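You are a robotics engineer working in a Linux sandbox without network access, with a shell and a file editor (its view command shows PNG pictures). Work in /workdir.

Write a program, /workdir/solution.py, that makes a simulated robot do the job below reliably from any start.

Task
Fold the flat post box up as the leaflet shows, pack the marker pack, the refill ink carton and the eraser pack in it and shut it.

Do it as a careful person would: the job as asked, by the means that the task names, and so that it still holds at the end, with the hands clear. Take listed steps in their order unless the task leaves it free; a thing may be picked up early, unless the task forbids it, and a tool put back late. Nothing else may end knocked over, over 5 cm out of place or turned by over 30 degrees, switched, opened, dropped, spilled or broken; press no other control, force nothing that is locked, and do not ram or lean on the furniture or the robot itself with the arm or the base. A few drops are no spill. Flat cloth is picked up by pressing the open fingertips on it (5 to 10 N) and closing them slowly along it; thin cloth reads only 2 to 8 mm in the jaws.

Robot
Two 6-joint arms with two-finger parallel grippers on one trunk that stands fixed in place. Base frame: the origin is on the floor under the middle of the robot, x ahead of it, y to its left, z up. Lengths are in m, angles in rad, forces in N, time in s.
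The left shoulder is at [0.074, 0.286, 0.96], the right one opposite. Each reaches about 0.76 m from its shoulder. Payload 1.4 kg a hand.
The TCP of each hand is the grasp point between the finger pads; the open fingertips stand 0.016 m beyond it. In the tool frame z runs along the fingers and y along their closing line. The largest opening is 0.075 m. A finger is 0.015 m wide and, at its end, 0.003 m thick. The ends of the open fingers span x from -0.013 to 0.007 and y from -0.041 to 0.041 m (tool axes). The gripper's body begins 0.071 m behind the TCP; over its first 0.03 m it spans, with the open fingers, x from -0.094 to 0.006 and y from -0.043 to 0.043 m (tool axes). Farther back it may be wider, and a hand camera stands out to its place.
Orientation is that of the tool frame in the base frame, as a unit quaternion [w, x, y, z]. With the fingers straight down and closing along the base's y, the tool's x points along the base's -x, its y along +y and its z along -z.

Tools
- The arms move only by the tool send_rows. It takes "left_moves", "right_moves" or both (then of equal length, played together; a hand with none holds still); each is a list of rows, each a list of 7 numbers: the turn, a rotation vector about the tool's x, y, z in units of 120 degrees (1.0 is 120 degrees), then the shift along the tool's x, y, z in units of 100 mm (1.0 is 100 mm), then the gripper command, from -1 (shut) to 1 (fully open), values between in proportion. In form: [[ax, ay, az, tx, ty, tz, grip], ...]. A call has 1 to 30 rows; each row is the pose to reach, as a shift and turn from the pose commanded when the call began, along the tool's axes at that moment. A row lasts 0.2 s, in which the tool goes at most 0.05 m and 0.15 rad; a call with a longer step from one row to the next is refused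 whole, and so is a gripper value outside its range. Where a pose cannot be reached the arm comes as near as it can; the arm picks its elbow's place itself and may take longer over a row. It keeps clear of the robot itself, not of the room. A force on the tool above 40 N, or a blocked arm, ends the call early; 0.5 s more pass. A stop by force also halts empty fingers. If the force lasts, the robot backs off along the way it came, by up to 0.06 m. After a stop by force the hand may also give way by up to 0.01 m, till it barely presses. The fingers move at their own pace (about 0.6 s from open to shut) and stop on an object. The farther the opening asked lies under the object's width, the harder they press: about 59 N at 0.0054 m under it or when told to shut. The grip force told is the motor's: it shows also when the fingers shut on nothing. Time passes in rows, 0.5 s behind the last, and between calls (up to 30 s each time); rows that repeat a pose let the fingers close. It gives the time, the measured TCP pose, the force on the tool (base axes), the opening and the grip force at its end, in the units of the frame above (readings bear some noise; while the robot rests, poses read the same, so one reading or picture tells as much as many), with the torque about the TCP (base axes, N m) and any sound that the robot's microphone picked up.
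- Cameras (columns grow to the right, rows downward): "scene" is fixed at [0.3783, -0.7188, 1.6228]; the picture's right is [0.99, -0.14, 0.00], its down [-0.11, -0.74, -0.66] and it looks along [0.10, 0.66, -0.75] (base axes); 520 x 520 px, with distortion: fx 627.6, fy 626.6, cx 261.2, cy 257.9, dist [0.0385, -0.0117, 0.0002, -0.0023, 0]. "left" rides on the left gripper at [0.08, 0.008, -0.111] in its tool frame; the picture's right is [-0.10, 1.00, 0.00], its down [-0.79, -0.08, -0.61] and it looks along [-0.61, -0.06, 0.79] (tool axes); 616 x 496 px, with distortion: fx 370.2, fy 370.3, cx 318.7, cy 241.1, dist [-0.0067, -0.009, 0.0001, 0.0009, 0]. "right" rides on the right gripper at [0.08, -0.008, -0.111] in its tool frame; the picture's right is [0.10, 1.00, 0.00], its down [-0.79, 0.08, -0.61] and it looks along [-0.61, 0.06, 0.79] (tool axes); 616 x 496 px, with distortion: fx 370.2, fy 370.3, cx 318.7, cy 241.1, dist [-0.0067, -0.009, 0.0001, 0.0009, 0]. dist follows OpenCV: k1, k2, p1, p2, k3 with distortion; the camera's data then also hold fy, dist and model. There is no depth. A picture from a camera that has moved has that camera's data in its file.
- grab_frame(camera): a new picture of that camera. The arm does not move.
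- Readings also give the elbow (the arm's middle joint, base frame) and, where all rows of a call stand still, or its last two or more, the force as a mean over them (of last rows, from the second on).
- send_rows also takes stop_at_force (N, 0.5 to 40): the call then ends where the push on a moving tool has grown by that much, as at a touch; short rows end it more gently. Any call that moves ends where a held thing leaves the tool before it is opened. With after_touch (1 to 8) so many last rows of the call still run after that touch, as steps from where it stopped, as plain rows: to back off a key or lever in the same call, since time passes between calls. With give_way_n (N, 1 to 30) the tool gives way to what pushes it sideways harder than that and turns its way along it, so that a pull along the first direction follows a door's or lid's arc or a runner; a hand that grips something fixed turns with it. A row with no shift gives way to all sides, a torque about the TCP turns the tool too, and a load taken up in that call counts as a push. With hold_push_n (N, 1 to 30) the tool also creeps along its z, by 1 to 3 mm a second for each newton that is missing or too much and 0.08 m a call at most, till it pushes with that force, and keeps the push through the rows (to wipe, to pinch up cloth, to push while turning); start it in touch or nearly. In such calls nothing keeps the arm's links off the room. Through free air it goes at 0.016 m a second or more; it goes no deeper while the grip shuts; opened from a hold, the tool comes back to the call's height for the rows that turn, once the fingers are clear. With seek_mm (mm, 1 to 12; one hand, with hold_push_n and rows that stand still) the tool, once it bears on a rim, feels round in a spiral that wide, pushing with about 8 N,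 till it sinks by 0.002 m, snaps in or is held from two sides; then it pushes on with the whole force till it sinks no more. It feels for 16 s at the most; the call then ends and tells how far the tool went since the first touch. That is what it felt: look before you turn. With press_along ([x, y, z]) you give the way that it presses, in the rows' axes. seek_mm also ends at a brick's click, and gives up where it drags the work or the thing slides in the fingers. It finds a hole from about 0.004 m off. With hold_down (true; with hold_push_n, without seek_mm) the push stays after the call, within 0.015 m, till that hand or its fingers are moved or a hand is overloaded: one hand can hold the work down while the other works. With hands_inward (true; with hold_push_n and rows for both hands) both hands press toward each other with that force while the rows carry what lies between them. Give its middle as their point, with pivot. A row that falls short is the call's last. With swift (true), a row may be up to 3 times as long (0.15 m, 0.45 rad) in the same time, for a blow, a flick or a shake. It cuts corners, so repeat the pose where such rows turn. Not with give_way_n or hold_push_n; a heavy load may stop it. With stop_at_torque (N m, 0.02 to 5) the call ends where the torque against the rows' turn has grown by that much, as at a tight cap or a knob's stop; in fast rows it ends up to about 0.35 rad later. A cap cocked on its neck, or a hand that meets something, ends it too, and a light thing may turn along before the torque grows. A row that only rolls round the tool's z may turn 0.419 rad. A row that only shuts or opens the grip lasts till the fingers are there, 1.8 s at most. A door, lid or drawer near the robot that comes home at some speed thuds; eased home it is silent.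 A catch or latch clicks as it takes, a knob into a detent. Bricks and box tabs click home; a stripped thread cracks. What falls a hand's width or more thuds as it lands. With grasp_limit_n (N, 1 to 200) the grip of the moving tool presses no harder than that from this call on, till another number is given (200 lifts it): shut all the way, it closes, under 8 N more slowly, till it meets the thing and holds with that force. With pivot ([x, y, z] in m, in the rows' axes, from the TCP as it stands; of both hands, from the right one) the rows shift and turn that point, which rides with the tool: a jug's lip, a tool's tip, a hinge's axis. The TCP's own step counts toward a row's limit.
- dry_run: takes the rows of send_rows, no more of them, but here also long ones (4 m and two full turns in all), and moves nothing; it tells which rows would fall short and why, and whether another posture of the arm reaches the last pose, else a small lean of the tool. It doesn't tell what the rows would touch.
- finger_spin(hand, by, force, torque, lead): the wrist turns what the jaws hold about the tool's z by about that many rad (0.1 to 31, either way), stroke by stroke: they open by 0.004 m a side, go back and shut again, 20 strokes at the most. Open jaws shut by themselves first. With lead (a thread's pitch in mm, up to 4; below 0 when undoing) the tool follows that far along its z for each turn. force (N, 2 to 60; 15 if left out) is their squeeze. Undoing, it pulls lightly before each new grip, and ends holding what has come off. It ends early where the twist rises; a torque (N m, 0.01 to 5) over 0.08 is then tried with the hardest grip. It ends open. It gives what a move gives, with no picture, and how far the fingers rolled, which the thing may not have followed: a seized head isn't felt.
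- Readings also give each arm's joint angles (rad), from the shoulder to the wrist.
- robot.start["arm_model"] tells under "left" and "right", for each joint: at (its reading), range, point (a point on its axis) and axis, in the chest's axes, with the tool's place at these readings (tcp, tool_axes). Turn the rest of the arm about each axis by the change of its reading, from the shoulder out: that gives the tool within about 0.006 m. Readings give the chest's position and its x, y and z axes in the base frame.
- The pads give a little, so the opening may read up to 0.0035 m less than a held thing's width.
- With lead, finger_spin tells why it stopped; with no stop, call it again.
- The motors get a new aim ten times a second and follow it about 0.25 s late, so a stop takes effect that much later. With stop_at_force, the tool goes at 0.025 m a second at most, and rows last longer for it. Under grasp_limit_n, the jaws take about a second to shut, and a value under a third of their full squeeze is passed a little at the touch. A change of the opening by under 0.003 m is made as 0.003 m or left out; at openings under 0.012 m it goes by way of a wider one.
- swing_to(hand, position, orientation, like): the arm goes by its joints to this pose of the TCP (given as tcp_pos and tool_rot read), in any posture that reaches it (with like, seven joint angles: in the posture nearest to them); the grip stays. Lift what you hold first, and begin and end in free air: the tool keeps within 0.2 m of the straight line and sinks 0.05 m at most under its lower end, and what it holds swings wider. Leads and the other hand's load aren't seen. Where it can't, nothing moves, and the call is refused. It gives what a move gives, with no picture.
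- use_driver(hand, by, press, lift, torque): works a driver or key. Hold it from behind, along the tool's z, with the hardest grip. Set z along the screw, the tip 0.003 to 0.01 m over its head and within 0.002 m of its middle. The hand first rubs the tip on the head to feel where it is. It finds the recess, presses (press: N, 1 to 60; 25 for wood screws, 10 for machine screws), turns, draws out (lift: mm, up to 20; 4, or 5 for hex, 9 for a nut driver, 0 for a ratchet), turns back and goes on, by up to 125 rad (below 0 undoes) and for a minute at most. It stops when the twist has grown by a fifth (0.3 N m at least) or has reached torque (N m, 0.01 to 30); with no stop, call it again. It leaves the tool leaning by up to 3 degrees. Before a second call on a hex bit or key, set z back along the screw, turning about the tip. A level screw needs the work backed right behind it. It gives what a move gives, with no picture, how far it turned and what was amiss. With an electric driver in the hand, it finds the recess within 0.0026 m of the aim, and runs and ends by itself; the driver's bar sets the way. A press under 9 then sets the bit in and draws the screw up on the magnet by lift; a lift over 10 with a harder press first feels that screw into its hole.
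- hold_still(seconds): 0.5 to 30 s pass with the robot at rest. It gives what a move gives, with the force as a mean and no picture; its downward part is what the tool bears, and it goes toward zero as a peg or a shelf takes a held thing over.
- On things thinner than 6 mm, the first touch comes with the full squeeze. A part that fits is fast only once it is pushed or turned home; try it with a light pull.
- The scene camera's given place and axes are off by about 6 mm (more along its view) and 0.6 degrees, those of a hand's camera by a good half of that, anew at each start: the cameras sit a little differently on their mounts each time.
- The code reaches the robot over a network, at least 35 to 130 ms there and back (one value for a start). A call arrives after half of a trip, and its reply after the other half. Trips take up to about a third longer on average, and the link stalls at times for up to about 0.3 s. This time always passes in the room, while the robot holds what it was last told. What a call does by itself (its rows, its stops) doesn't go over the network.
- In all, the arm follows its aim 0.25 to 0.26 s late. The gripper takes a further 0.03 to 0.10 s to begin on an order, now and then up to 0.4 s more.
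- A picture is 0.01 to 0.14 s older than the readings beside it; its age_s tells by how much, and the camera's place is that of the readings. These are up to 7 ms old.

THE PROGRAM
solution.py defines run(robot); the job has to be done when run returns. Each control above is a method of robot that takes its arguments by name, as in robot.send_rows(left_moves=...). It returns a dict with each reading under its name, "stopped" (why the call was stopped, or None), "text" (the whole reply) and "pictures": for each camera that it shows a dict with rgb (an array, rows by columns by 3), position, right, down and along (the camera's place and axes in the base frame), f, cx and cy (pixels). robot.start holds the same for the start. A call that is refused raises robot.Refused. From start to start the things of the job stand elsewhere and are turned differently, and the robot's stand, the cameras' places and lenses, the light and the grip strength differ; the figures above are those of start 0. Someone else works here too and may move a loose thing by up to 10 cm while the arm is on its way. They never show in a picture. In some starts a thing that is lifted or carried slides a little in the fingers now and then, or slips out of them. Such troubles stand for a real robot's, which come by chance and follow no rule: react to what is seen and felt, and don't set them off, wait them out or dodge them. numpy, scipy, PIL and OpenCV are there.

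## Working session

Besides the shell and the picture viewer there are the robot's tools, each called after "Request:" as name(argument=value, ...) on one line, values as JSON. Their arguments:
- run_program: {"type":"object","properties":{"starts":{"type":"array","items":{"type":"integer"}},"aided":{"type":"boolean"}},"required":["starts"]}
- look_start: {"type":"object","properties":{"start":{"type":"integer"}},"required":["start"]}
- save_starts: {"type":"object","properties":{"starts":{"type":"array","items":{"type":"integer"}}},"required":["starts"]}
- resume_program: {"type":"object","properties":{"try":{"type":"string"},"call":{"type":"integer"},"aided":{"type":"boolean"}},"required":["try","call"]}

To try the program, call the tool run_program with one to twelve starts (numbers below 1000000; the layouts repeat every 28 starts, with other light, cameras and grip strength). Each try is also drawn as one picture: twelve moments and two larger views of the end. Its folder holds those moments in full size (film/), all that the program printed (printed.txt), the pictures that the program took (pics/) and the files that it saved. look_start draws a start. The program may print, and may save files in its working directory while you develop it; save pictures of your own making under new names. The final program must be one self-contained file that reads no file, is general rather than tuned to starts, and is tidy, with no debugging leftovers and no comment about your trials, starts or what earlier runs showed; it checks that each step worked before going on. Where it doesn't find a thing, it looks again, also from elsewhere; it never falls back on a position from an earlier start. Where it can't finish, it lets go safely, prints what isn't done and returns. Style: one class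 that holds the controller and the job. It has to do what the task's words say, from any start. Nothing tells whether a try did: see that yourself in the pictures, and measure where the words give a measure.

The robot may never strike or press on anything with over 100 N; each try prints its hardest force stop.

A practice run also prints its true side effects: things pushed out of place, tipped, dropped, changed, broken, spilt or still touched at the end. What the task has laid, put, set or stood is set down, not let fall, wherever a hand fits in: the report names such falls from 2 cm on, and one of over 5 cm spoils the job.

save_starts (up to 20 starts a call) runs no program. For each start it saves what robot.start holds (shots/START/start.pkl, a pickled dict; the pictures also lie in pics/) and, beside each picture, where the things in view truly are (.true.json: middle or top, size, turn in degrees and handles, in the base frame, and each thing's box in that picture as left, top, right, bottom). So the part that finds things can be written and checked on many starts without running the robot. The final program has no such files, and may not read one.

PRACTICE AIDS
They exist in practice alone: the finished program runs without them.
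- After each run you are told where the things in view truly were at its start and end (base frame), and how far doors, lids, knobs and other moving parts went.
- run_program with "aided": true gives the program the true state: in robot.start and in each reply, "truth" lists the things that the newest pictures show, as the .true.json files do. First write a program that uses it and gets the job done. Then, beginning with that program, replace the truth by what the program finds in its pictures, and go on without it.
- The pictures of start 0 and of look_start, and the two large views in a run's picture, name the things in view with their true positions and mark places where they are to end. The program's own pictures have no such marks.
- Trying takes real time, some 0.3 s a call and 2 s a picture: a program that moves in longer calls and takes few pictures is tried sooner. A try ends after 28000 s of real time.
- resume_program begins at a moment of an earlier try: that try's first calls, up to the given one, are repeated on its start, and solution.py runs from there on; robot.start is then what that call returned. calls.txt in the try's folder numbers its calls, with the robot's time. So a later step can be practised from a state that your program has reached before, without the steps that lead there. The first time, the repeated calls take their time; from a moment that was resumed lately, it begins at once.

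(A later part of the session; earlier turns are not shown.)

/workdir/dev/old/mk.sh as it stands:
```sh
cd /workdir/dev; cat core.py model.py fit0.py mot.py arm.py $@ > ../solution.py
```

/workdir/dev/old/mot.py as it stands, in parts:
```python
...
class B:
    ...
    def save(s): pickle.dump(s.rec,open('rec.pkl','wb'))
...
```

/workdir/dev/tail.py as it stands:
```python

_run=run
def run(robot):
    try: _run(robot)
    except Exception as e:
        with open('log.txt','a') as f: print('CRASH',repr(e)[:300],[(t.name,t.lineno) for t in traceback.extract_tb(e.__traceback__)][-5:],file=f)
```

Request:
resume_program(try="117_start95", call=571, aided=true)

```text
start 95: the program ran to its end; ended at 1555 s after 56 calls; force stops 0; side effects: none; picture: runs/118_start95/film.png
truly, at the start (base frame, m): flat post box middle [0.456, 0.163, 0.741], turned -104.0 degrees; marker pack middle [0.53, -0.247, 0.758], turned 165.0 degrees; flat post box inside top [0.457, 0.163, 0.743], turned -104.0 degrees; refill ink carton middle [0.574, -0.171, 0.76], turned 158.0 degrees; eraser pack middle [0.569, -0.086, 0.757], turned 170.0 degrees; flat post box right front ear middle [0.342, 0.074, 0.741], turned to -0.0 degrees (shut 90.0, open 0.0); flat post box wall top middle [0.346, 0.192, 0.741], turned to -0.0 degrees (shut 90.0, open 0.0); flat post box inner wall middle [0.32, 0.199, 0.741], turned to -0.0 degrees (shut 90.0, open 0.0); flat post box front wall middle [0.373, 0.185, 0.741], turned to -0.0 degrees (shut 90.0, open 0.0); flat post box right side middle [0.427, 0.051, 0.741], turned to 0.0 degrees (shut 90.0, open 0.0); flat post box left front ear middle [0.4, 0.297, 0.741], turned to -0.0 degrees (shut 90.0, open 0.0);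 flat post box right back ear middle [0.509, 0.03, 0.741], turned to 0.0 degrees (shut 90.0, open 0.0); flat post box back wall middle [0.539, 0.142, 0.741], turned to -0.0 degrees (shut 90.0, open 0.0); flat post box left side middle [0.485, 0.275, 0.741], turned to 0.0 degrees (shut 90.0, open 0.0); flat post box left back ear middle [0.567, 0.254, 0.741], turned to 0.0 degrees (shut 90.0, open 0.0); flat post box right lid wing middle [0.593, 0.02, 0.741], turned to 0.0 degrees (shut 90.0, open 0.0)
truly, at the end (base frame, m): flat post box middle [0.467, 0.082, 0.741], turned 12.0 degrees; flat post box inside top [0.467, 0.084, 0.743], turned 12.0 degrees
truly, parts that move: flat post box right front ear turns from 90 (shut) to 0 (open) degrees: -0 at the start, -35.4 to 162.2 on the way, 89.6 at the end; flat post box wall top turns from 90 (shut) to 0 (open) degrees: -0 at the start, -0 to 98 on the way, 79.6 at the end; flat post box inner wall turns from 90 (shut) to 0 (open) degrees: -0 at the start, -0 to 109.7 on the way, 99.4 at the end; flat post box front wall turns from 90 (shut) to 0 (open) degrees: -0 at the start, -0 to 90.6 on the way, 89.5 at the end; flat post box right side turns from 90 (shut) to 0 (open) degrees: 0 at the start, 0 to 148.5 on the way, 89.8 at the end; flat post box left front ear turns from 90 (shut) to 0 (open) degrees: -0 at the start, -74.9 to 154.3 on the way, 89.6 at the end; flat post box right back ear turns from 90 (shut) to 0 (open) degrees: 0 at the start, -35.3 to 156.8 on the way, 89.3 at the end; flat post box back wall turns from 90 (shut) to 0 (open) degrees: -0 at the start, -1.7 to 90.6 on the way, 87.6 at the end
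```

```bash
cd /workdir; ls runs | tail -8; tail -60 runs/118_start95/log.txt 2>/dev/null | cut -c1-220; ls runs/118_start95
```

```text
117_start93
117_start94
117_start95
117_start96
117_start97
117_start98
117_start99
118_start95
[459.7  88.6 101.7] {'lid': 81.9, 'left wing': 101.6, 'left back ear': 89.3, 'flap': 93.1, 'left side': 89.6, 'back': 86.3, 'top': 79.5, 'left front ear': 89.6, 'inner': 99.5, 'front': 89.5, 'right back ear': 89.3, 'tilt
tray [ 552.  -164.    73.5]
16 look r 0.75  [-2. -0.  0.] 
{'lid': 81.9, 'left wing': 101.6, 'left back ear': 89.3, 'flap': 93.1, 'left side': 89.6, 'back': 86.3, 'top': 79.5, 'left front ear': 89.6, 'inner': 99.5, 'front': 89.5, 'right back ear': 89.3, 'tilt': 0, 'right side': 
16 == shut
20 spot marker l FAILED in [30.  7. 12.] 4 0
20 spot refill l FAILED in [-21.  43.  14.] 0 0
20 spot eraser l FAILED
20 REFIND
22 look s 0.81  [-2.  1. -1.] back=85 lid=83 flap=84 lw=92 rw=92
24 look l 0.77  [-2.  0. -0.] back=86(86) lid=82(82) flap=84(93) lw=95(102) rw=92
26 look l 0.79  [-2.  0.  0.] flap=87(93) lw=95(102)
27 == press again left [ 0. -0. -1.]
31 home l [-28.6   8.8  61.3] F [ 5  1 29] w0/41N [460.  89. 102.] lid=83 lw=106 lbe=89 flap=94 ls=90 back=87 top=80 lfe=90 inner=100 front=90 rbe=89 rs=89
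34 spot marker l FAILED in [31.  5. 12.] 4 0
34 spot refill l FAILED in [-23.  39.  14.] 1 0
34 spot eraser l FAILED
34 REFIND
36 look s 0.80  [-2.  1.  0.] back=85 lid=84 flap=84 lw=92 rw=92
38 look l 0.79  [-3.  1.  0.] back=87(86) lid=82(83) flap=84(93) lw=92(105) rw=92
40 look l 0.72  [-3.  0.  0.] flap=86(93) lw=92(105) rw=92(99)
41 == press again left [ 0. -0. -1.]
45 home l [-30.1  51.9  44.3] F [-1  0  6] w0/43N [469.  81. 102.] lid=96 lw=101 flap=84 rw=99
49 spot marker l FAILED in [31.  5. 12.] 5 0
49 spot refill l FAILED in [-23.  37.  14.] 1 0
49 spot eraser l FAILED
49 REFIND
51 look s 0.68  [-4. -0. -0.] back=87 lid=88 flap=80? lw=92 rw=92
53 look l 0.82  [-3.  0.  0.] back=87(88) lid=96(96) flap=80?(84) lw=95(100) rw=92
The box is folded, packed and shut.
{'lid': 95.7, 'left wing': 100.3, 'left back ear': 89.4, 'flap': 83.9, 'left side': 89.8, 'back': 87.6, 'top': 79.6, 'left front ear': 89.6, 'inner': 99.4, 'front': 89.5, 'right back ear': 89.3, 'tilt': 0, 'right side': 
calls.txt
film
film.png
log.txt
pics
printed.txt
rec.pkl
solution.py
state.pkl
```

```bash
cd /workdir; diff -r bak/src20 src | head -200; cat dev/mk.sh; cat dev/mockall.sh
```

```text
diff -r bak/src20/a_paths.py src/a_paths.py
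288a289,293
> def patting(along, R):
>     """The shut fingertips press on the front of the lid."""
>     return {"press": [aim(R, np.array([-34, along, 50]), 0, -force * UP, lead=lowest(R)) for force in (5, 11)]}
> 
> 
diff -r bak/src20/e_pack.py src/e_pack.py
214,218c214,221
<     def press_again(self, tuck):
<         """Presses harder on a lid that stands ajar with its flap in. Returns whether it is down, and the tuck
<         unless the fingers sank into a box that is open after all."""
<         self.park(OTHER[tuck.hand])
<         if not self.approach(tuck.hand, {"press": tuck.strokes["press"]}, 75, True):
---
>     def press_again(self, tuck, along):
>         """The better placed hand presses harder on a lid that stands ajar with its flap in. Returns whether
>         it is down, and the tuck unless the fingers sank into a box that is open after all."""
>         ways = [way_of("lid", hand, patting(along, R), 3 * R[2, 2] - firmness(hand, self.box[:3, 3]) / 25)
>                 for hand, R in product(SIDE, PRESSING)]
>         way = self.best_way(ways, self.state[PLACE])[0] or tuck
>         self.park(OTHER[way.hand])
>         if not self.approach(way.hand, {"press": way.strokes["press"]}, 75, True):
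220,223c223,226
<         self.log(self.n, "== press again")
<         home, sunk = self.press_lid(tuck, 45), self.fingertips(tuck.hand)[2] < 38
<         self.retreat(tuck.hand, 80)
<         self.settle(tuck.hand)
---
>         self.log(self.n, "== press again", way.hand, way.strokes["press"][0][0][:3, 2])
>         home, sunk = self.press_lid(way, 45), self.fingertips(way.hand)[2] < 38
>         self.retreat(way.hand, 80)
>         self.settle(way.hand)
226c229
<     def is_shut(self):
---
>     def shows_goods(self):
232,235c235
<         if any(self.spot(name, picture) and self.boxed(self.goods[name]) for name in GOODS):
<             return False
<         self.refind(*(lid_guess(*angles) for angles in (*DOWN, *SPRUNG[:2])))
<         return self.chain("lid").sum() > 173
---
>         return any(self.spot(name, picture) and self.boxed(self.goods[name]) for name in GOODS)
240c240
<         for _ in range(7):
---
>         for along in (0, 0, 45, -45, 0, 45, -45):
242c242
<                 home, tuck = self.press_again(tuck)
---
>                 home, tuck = self.press_again(tuck, along)
251,252d250
<             if home and self.is_shut():
<                 return
255c253,255
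<             self.guesses = [lid_guess(*angles) for angles in ((*SPRUNG, DOWN[1]) if tuck else SPRUNG[1:])]
---
>             covered = tuck and not self.shows_goods()
>             outcomes = (*DOWN, *SPRUNG[:2]) if covered else (*SPRUNG, DOWN[1]) if tuck else SPRUNG[1:]
>             self.guesses = [lid_guess(*angles) for angles in outcomes]
256a257,258
>             if home and covered and self.chain("lid").sum() > 173:
>                 return
cd /workdir; cat src/*.py dev/dbg.py dev/$1 dev/tail.py > solution.py
cd /workdir; cp solution.py /tmp/mocksol.py; export OMP_NUM_THREADS=1 OPENBLAS_NUM_THREADS=1
echo ${@:-$(seq 0 27)} | tr ' ' '\n' | xargs -P2 -I{} sh -c 'python dev/mock.py {} > /tmp/mock/{}.out 2>&1'
for n in ${@:-$(seq 0 27)}; do echo -n "$n: c$(grep -c carry /tmp/mock/$n/log.txt) $(grep -E 'Stopped|CRASH|Error' /tmp/mock/$n.out | cut -c1-250 | sed 's/Not done.*//') $(grep -c 'at limit' /tmp/mock/$n.out | sed 's/^0$//')| "; done
```

```bash
cd /workdir; cp bak/clean4.py solution.py; md5sum solution.py bak/clean4.py runs/117_start91/solution.py; python -m py_compile solution.py && echo compiles; wc -l solution.py; ls -la --time-style=full-iso runs | tail -4
```

```text
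843e27c4c33e4ffb60f53ac974572602  solution.py
843e27c4c33e4ffb60f53ac974572602  bak/clean4.py
843e27c4c33e4ffb60f53ac974572602  runs/117_start91/solution.py
compiles
2132 solution.py
drwxr-xr-x   4 agent agent  4096 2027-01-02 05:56:56.882723782 +0000 117_start97
drwxr-xr-x   4 agent agent  4096 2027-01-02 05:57:52.542726130 +0000 117_start98
drwxr-xr-x   4 agent agent  4096 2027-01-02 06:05:25.790745247 +0000 117_start99
drwxr-xr-x   4 agent agent  4096 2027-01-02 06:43:37.118841891 +0000 118_start95
```

Request:
look_start(start=95)

```text
start 95: the simulator could not run this start; take another
```

```bash
cd /workdir; ls runs/117_start91 runs/117_start91/film; for s in 91 92 93 94 95 96 97 98 99 100 105 107; do echo "$s $(md5sum < runs/117_start$s/solution.py | cut -c1-8): $(tail -2 runs/117_start$s/printed.txt | tr '\n' ' ' | cut -c1-200)"; done
echo ---; grep -nE '^class |^def run|^import|^from' solution.py; echo ---; grep -nEi 'open\(|pickle|truth|self\.log|self\.tell|imread|imwrite|np\.load|np\.save|debug|trial|TODO' solution.py; echo ---; grep -n 'print(' solution.py; awk 'length>120' solution.py | wc -l
python - <<'E'
from PIL import Image, ImageDraw
import glob
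S=[91,92,93,94,95,96,97,98,99,100,105,107]
im=Image.open('runs/117_start91/film.png'); print(im.size)
W=460
out=Image.new('RGB',(4*W,3*W),'white')
for i,s in enumerate(S):
    fs=sorted(glob.glob(f'runs/117_start{s}/film/*'))
    a=Image.open(fs[-1]).convert('RGB'); 
    if i==0: print(fs[-3:],a.size)
    a.thumbnail((W,W)); ImageDraw.Draw(a).text((6,6),str(s),fill='red')
    out.paste(a,((i%4)*W,(i//4)*W))
out.save('v/ends117.png')
E
```

```text
runs/117_start91:
calls.txt
film
film.png
pics
printed.txt
solution.py

runs/117_start91/film:
00_0s.png
01_35s.png
02_89s.png
03_152s.png
04_252s.png
05_401s.png
06_646s.png
07_809s.png
08_967s.png
09_1126s.png
10_1259s.png
11_1455s.png
91 843e27c4: The box is folded, packed and shut. 
92 843e27c4: The box is folded, packed and shut. 
93 843e27c4: The box is folded, packed and shut. 
94 843e27c4: The box is folded, packed and shut. 
95 843e27c4: The box is folded, packed and shut. 
96 843e27c4: The box is folded, packed and shut. 
97 843e27c4: The box is folded, packed and shut. 
98 843e27c4: The box is folded, packed and shut. 
99 843e27c4: Stopped: lost sight of the box. Not done: shutting the box. 
100 843e27c4: The box is folded, packed and shut. 
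105 843e27c4: The box is folded, packed and shut. 
107 843e27c4: The box is folded, packed and shut. 
---
6:import re
7:from collections import namedtuple
8:from contextlib import suppress
9:from itertools import permutations, product, starmap
10:from operator import itemgetter
12:import cv2
13:import numpy as np
14:from scipy.ndimage import binary_fill_holes, binary_opening, distance_transform_edt
15:from scipy.optimize import least_squares
16:from scipy.spatial.transform import Rotation
806:class BoxPacker:
2131:def run(robot):
---
---
2124:            print("The box is folded, packed and shut.")
2126:            print(f"Stopped: {trouble}. Not done: {', '.join(steps)}.")
0
(1280, 1000)
['runs/117_start91/film/09_1126s.png', 'runs/117_start91/film/10_1259s.png', 'runs/117_start91/film/11_1455s.png'] (640, 400)
```

View /workdir/v/ends117.png

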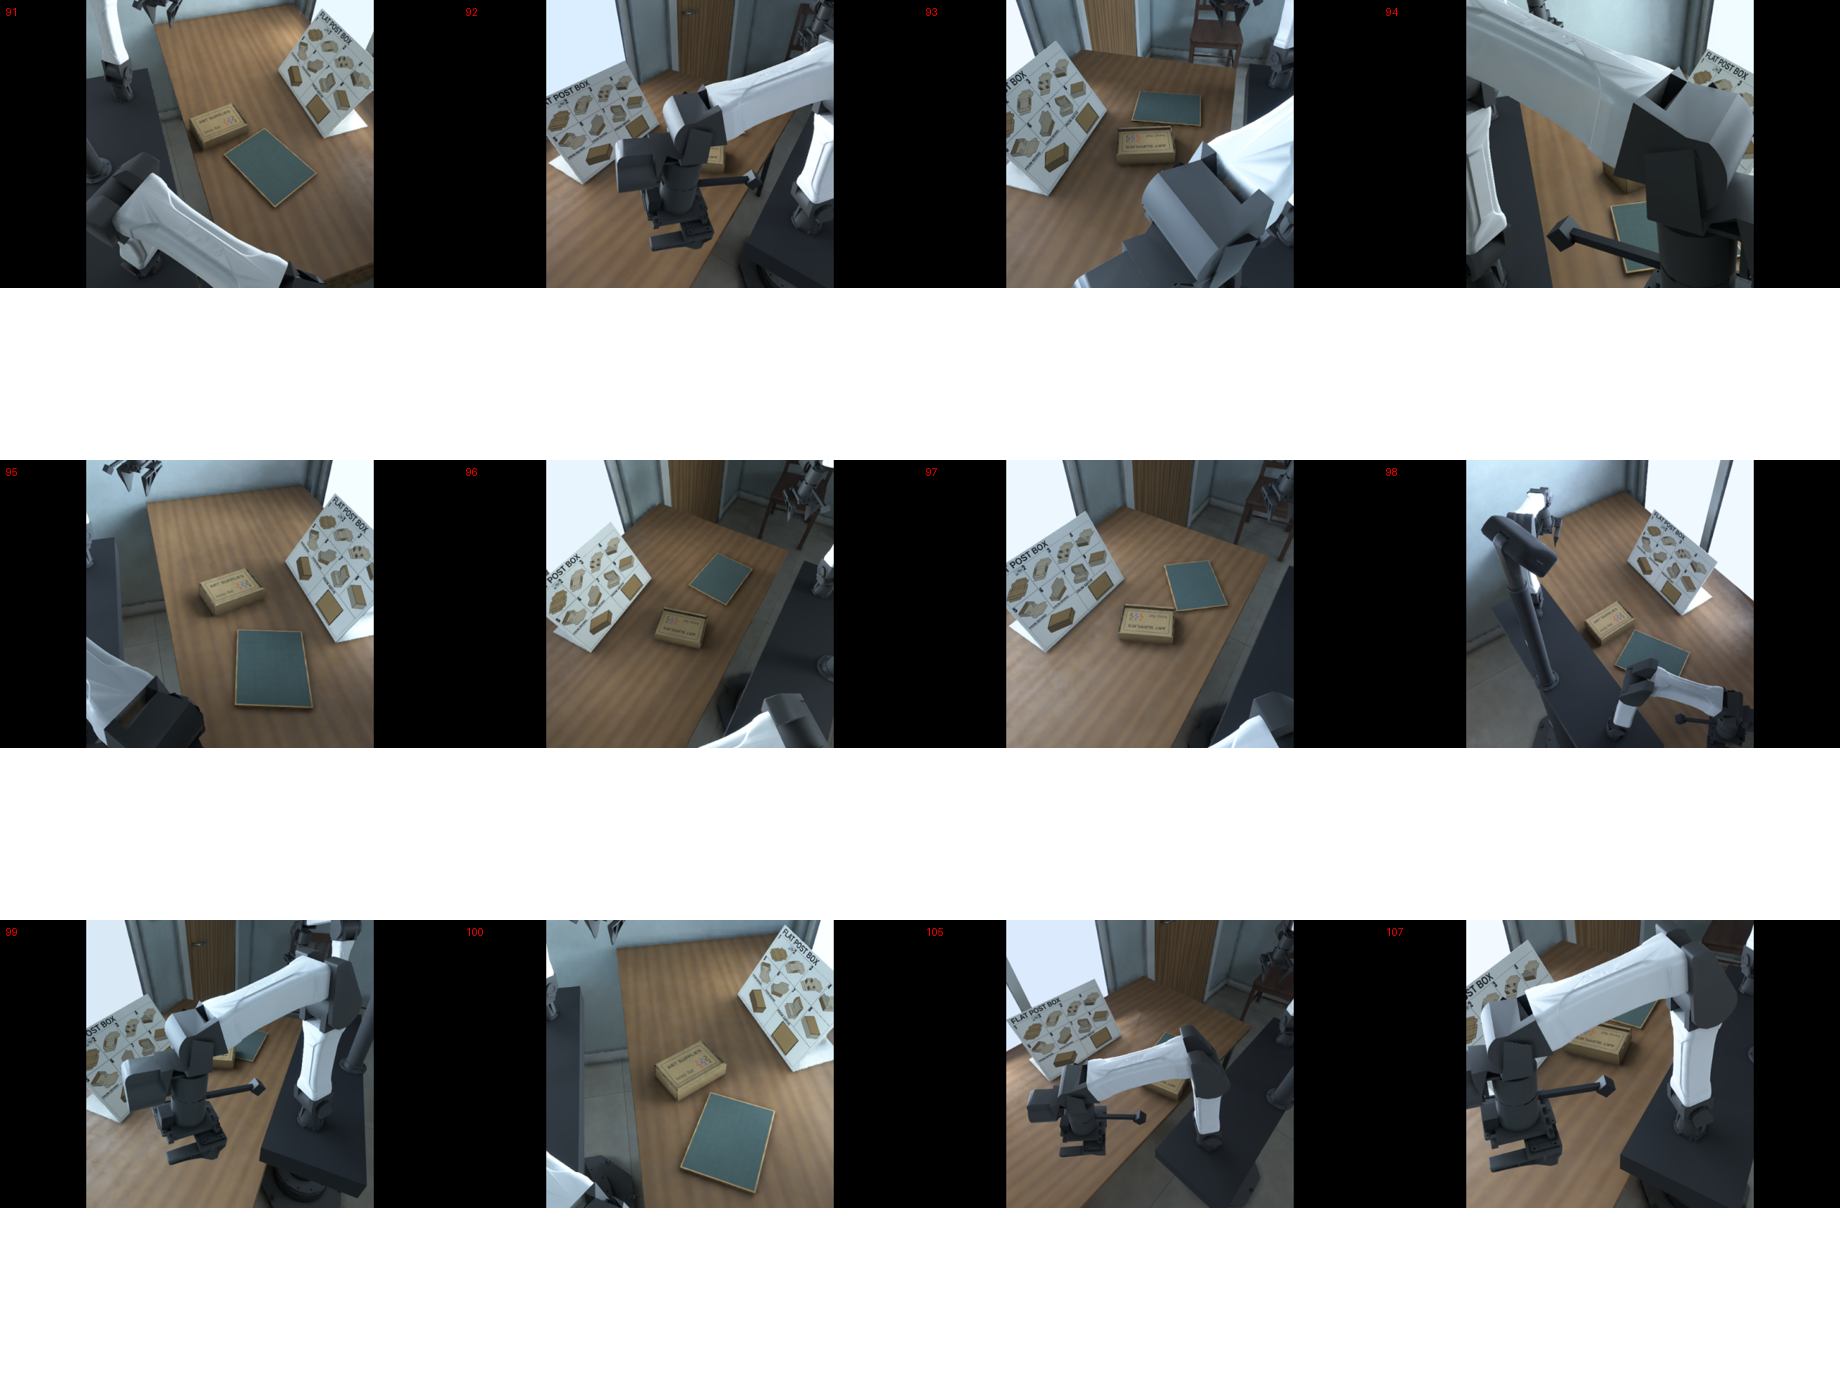

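```bash
cd /workdir; python - <<'E'
from PIL import Image, ImageDraw
S=[92,94,99,105,107]
out=Image.new('RGB',(1280,400*len(S)),'white')
for i,s in enumerate(S):
    a=Image.open(f'runs/117_start{s}/film.png').convert('RGB').crop((0,600,1280,1000))
    ImageDraw.Draw(a).text((6,20),str(s),fill='red')
    out.paste(a,(0,400*i))
out.save('v/ends117b.png')
E
```

```text
(no output)
```

View /workdir/v/ends117b.png

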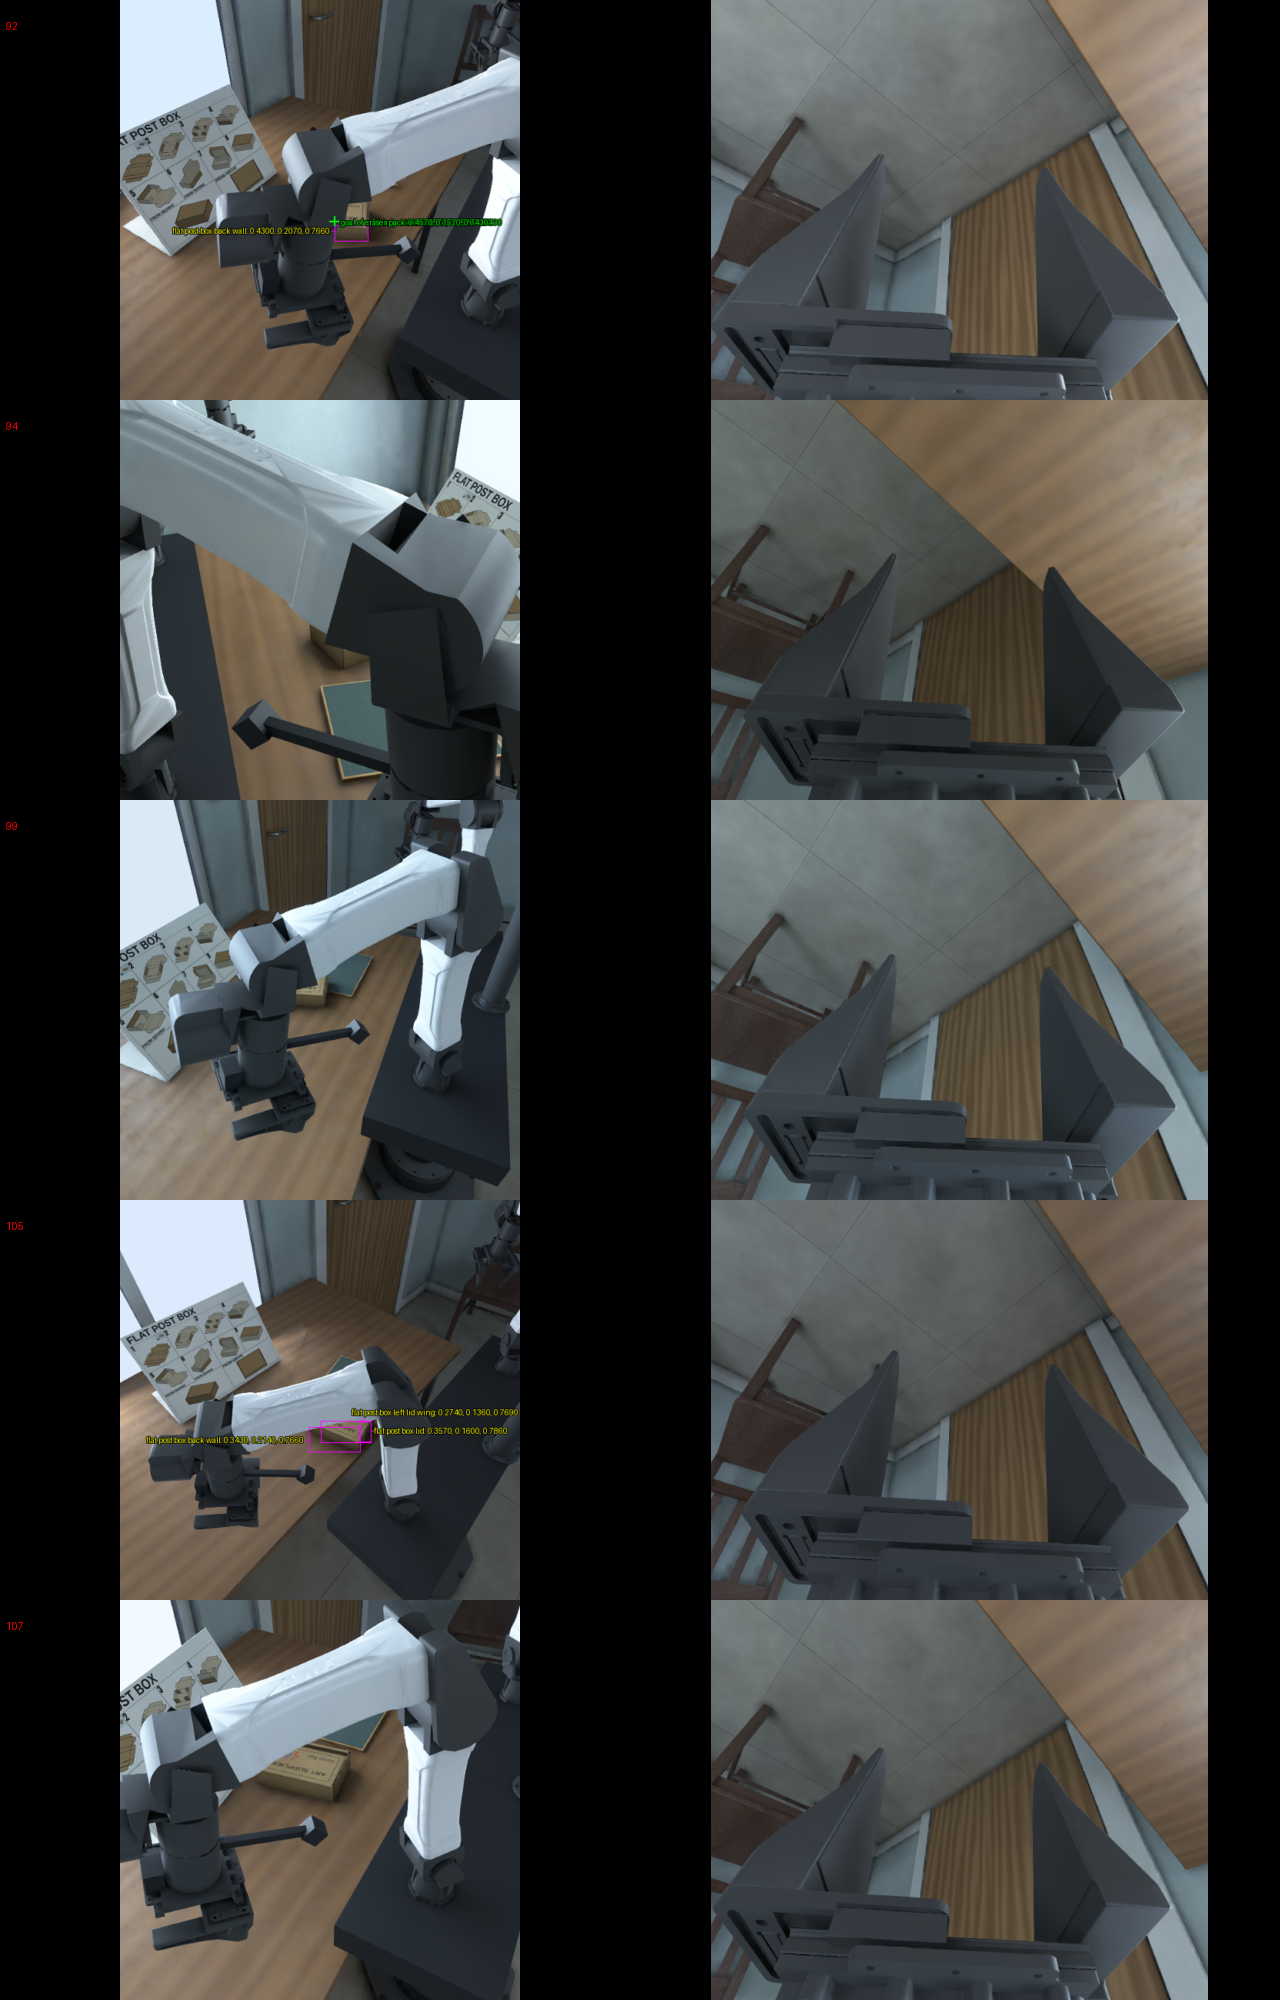

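```bash
cd /workdir; python - <<'E'
from PIL import Image, ImageDraw
import glob,re,os
S=[92,94,105,107]
W=450
out=Image.new('RGB',(4*W,len(S)*W*8//10+40),'white')
for i,s in enumerate(S):
    fs=[f for f in glob.glob(f'runs/117_start{s}/pics/*') if f.endswith(('.png','.jpg'))]
    fs.sort(key=lambda f:(int(re.match(r'\d+',os.path.basename(f)).group()),f))
    print(s,len(fs),[os.path.basename(f) for f in fs[-4:]])
    for j,f in enumerate(fs[-4:]):
        a=Image.open(f).convert('RGB'); a.thumbnail((W,W*8//10))
        ImageDraw.Draw(a).text((6,6),f'{s} {os.path.basename(f)}',fill='red')
        out.paste(a,(j*W,i*W*8//10))
out.save('v/ends117c.png')
E
md5sum solution.py runs/117_start107/solution.py
```

```text
92 101 ['530_right.png', '554_left.png', '556_scene.png', '558_left.png']
94 99 ['526_right.png', '552_left.png', '554_scene.png', '556_left.png']
105 116 ['588_right.png', '613_left.png', '615_scene.png', '617_left.png']
107 101 ['526_right.png', '548_left.png', '550_scene.png', '552_left.png']
843e27c4c33e4ffb60f53ac974572602  solution.py
843e27c4c33e4ffb60f53ac974572602  runs/117_start107/solution.py
```

View /workdir/v/ends117c.png

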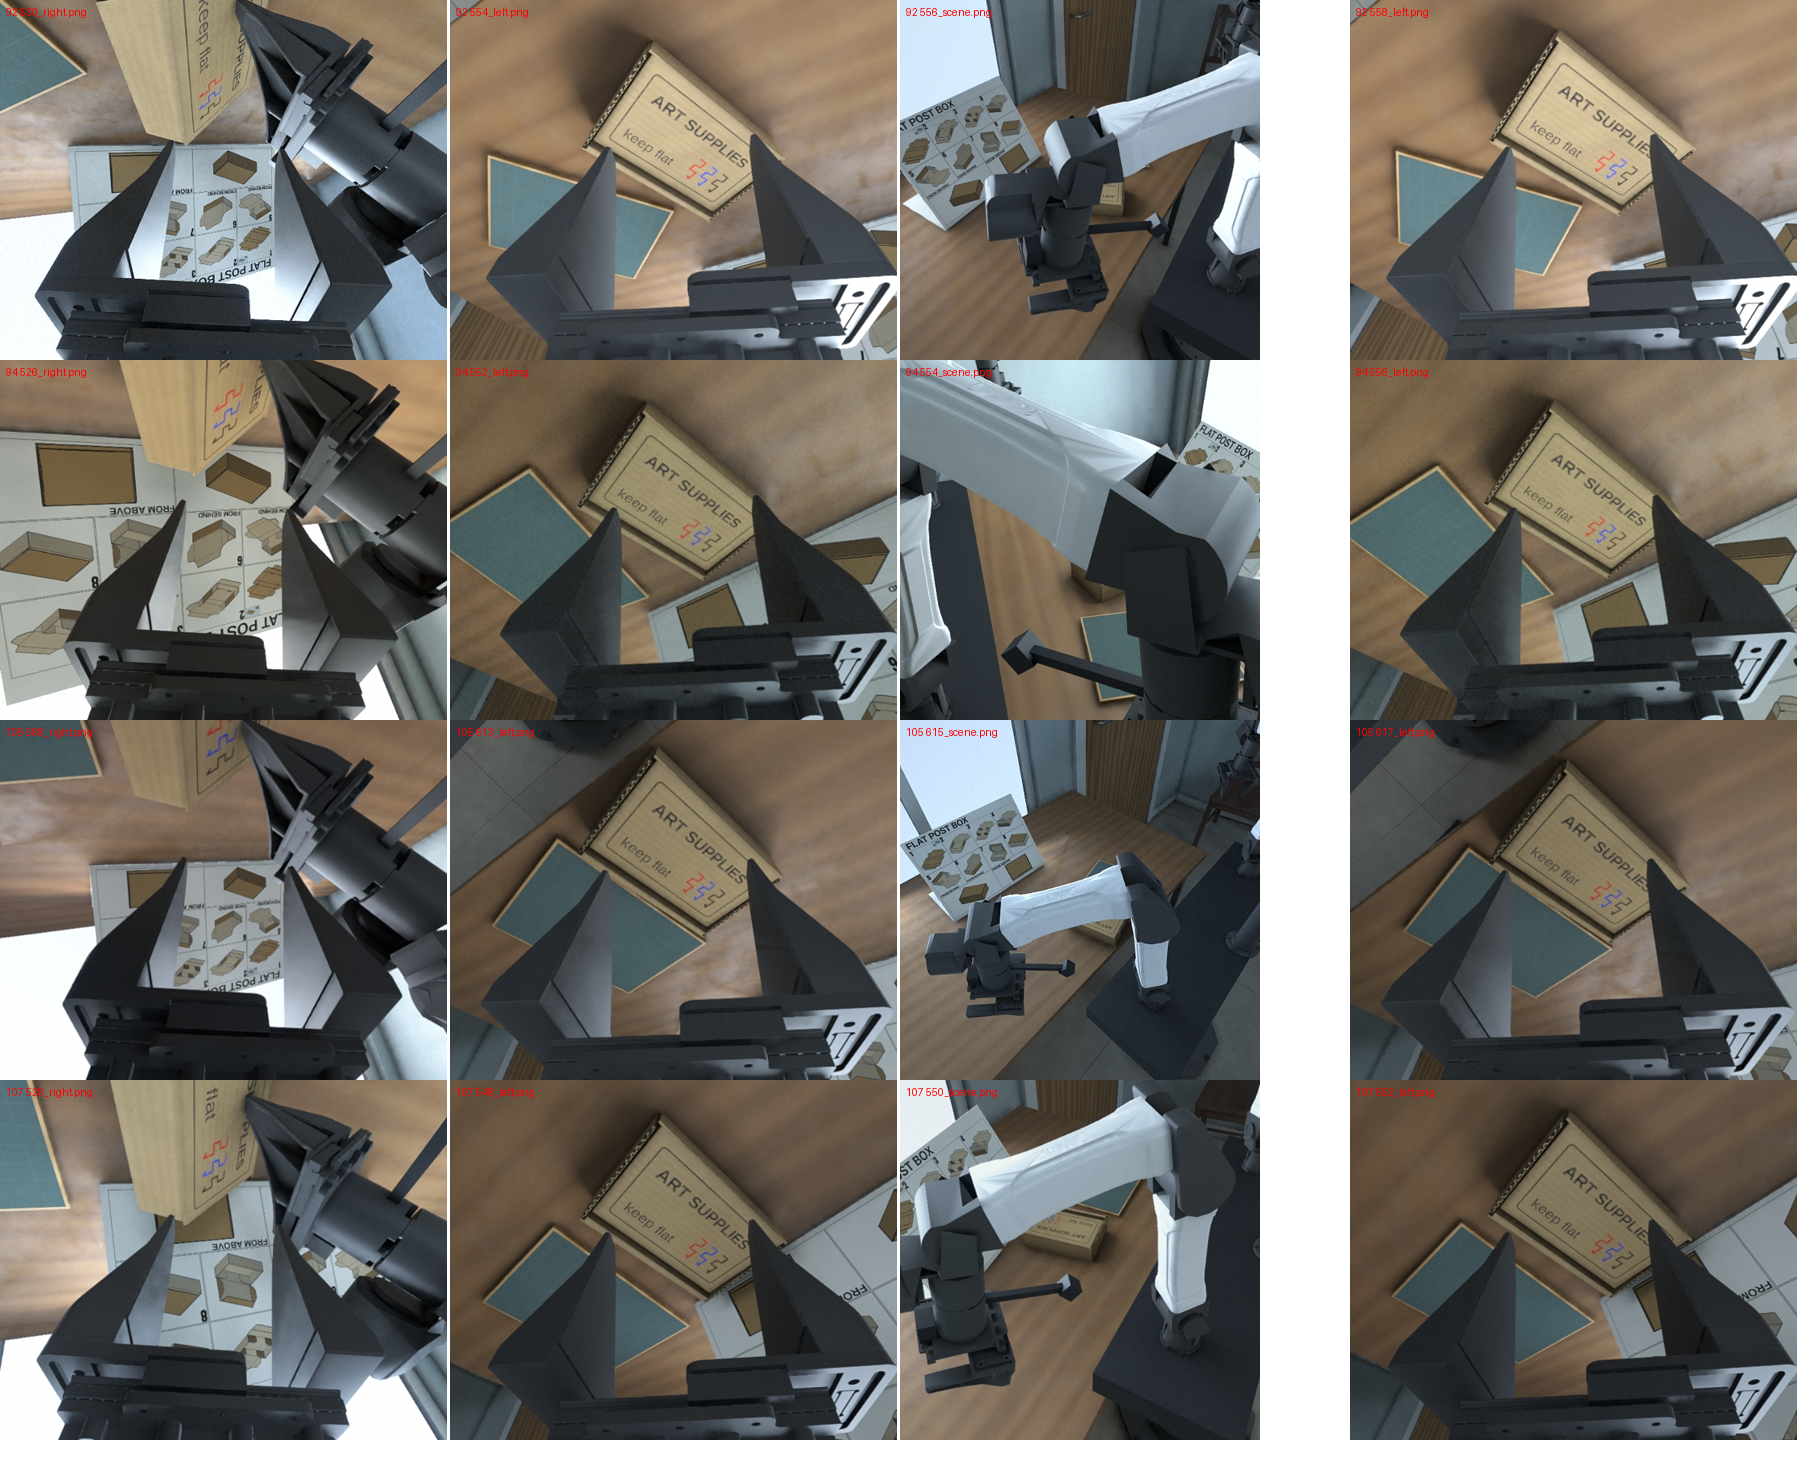

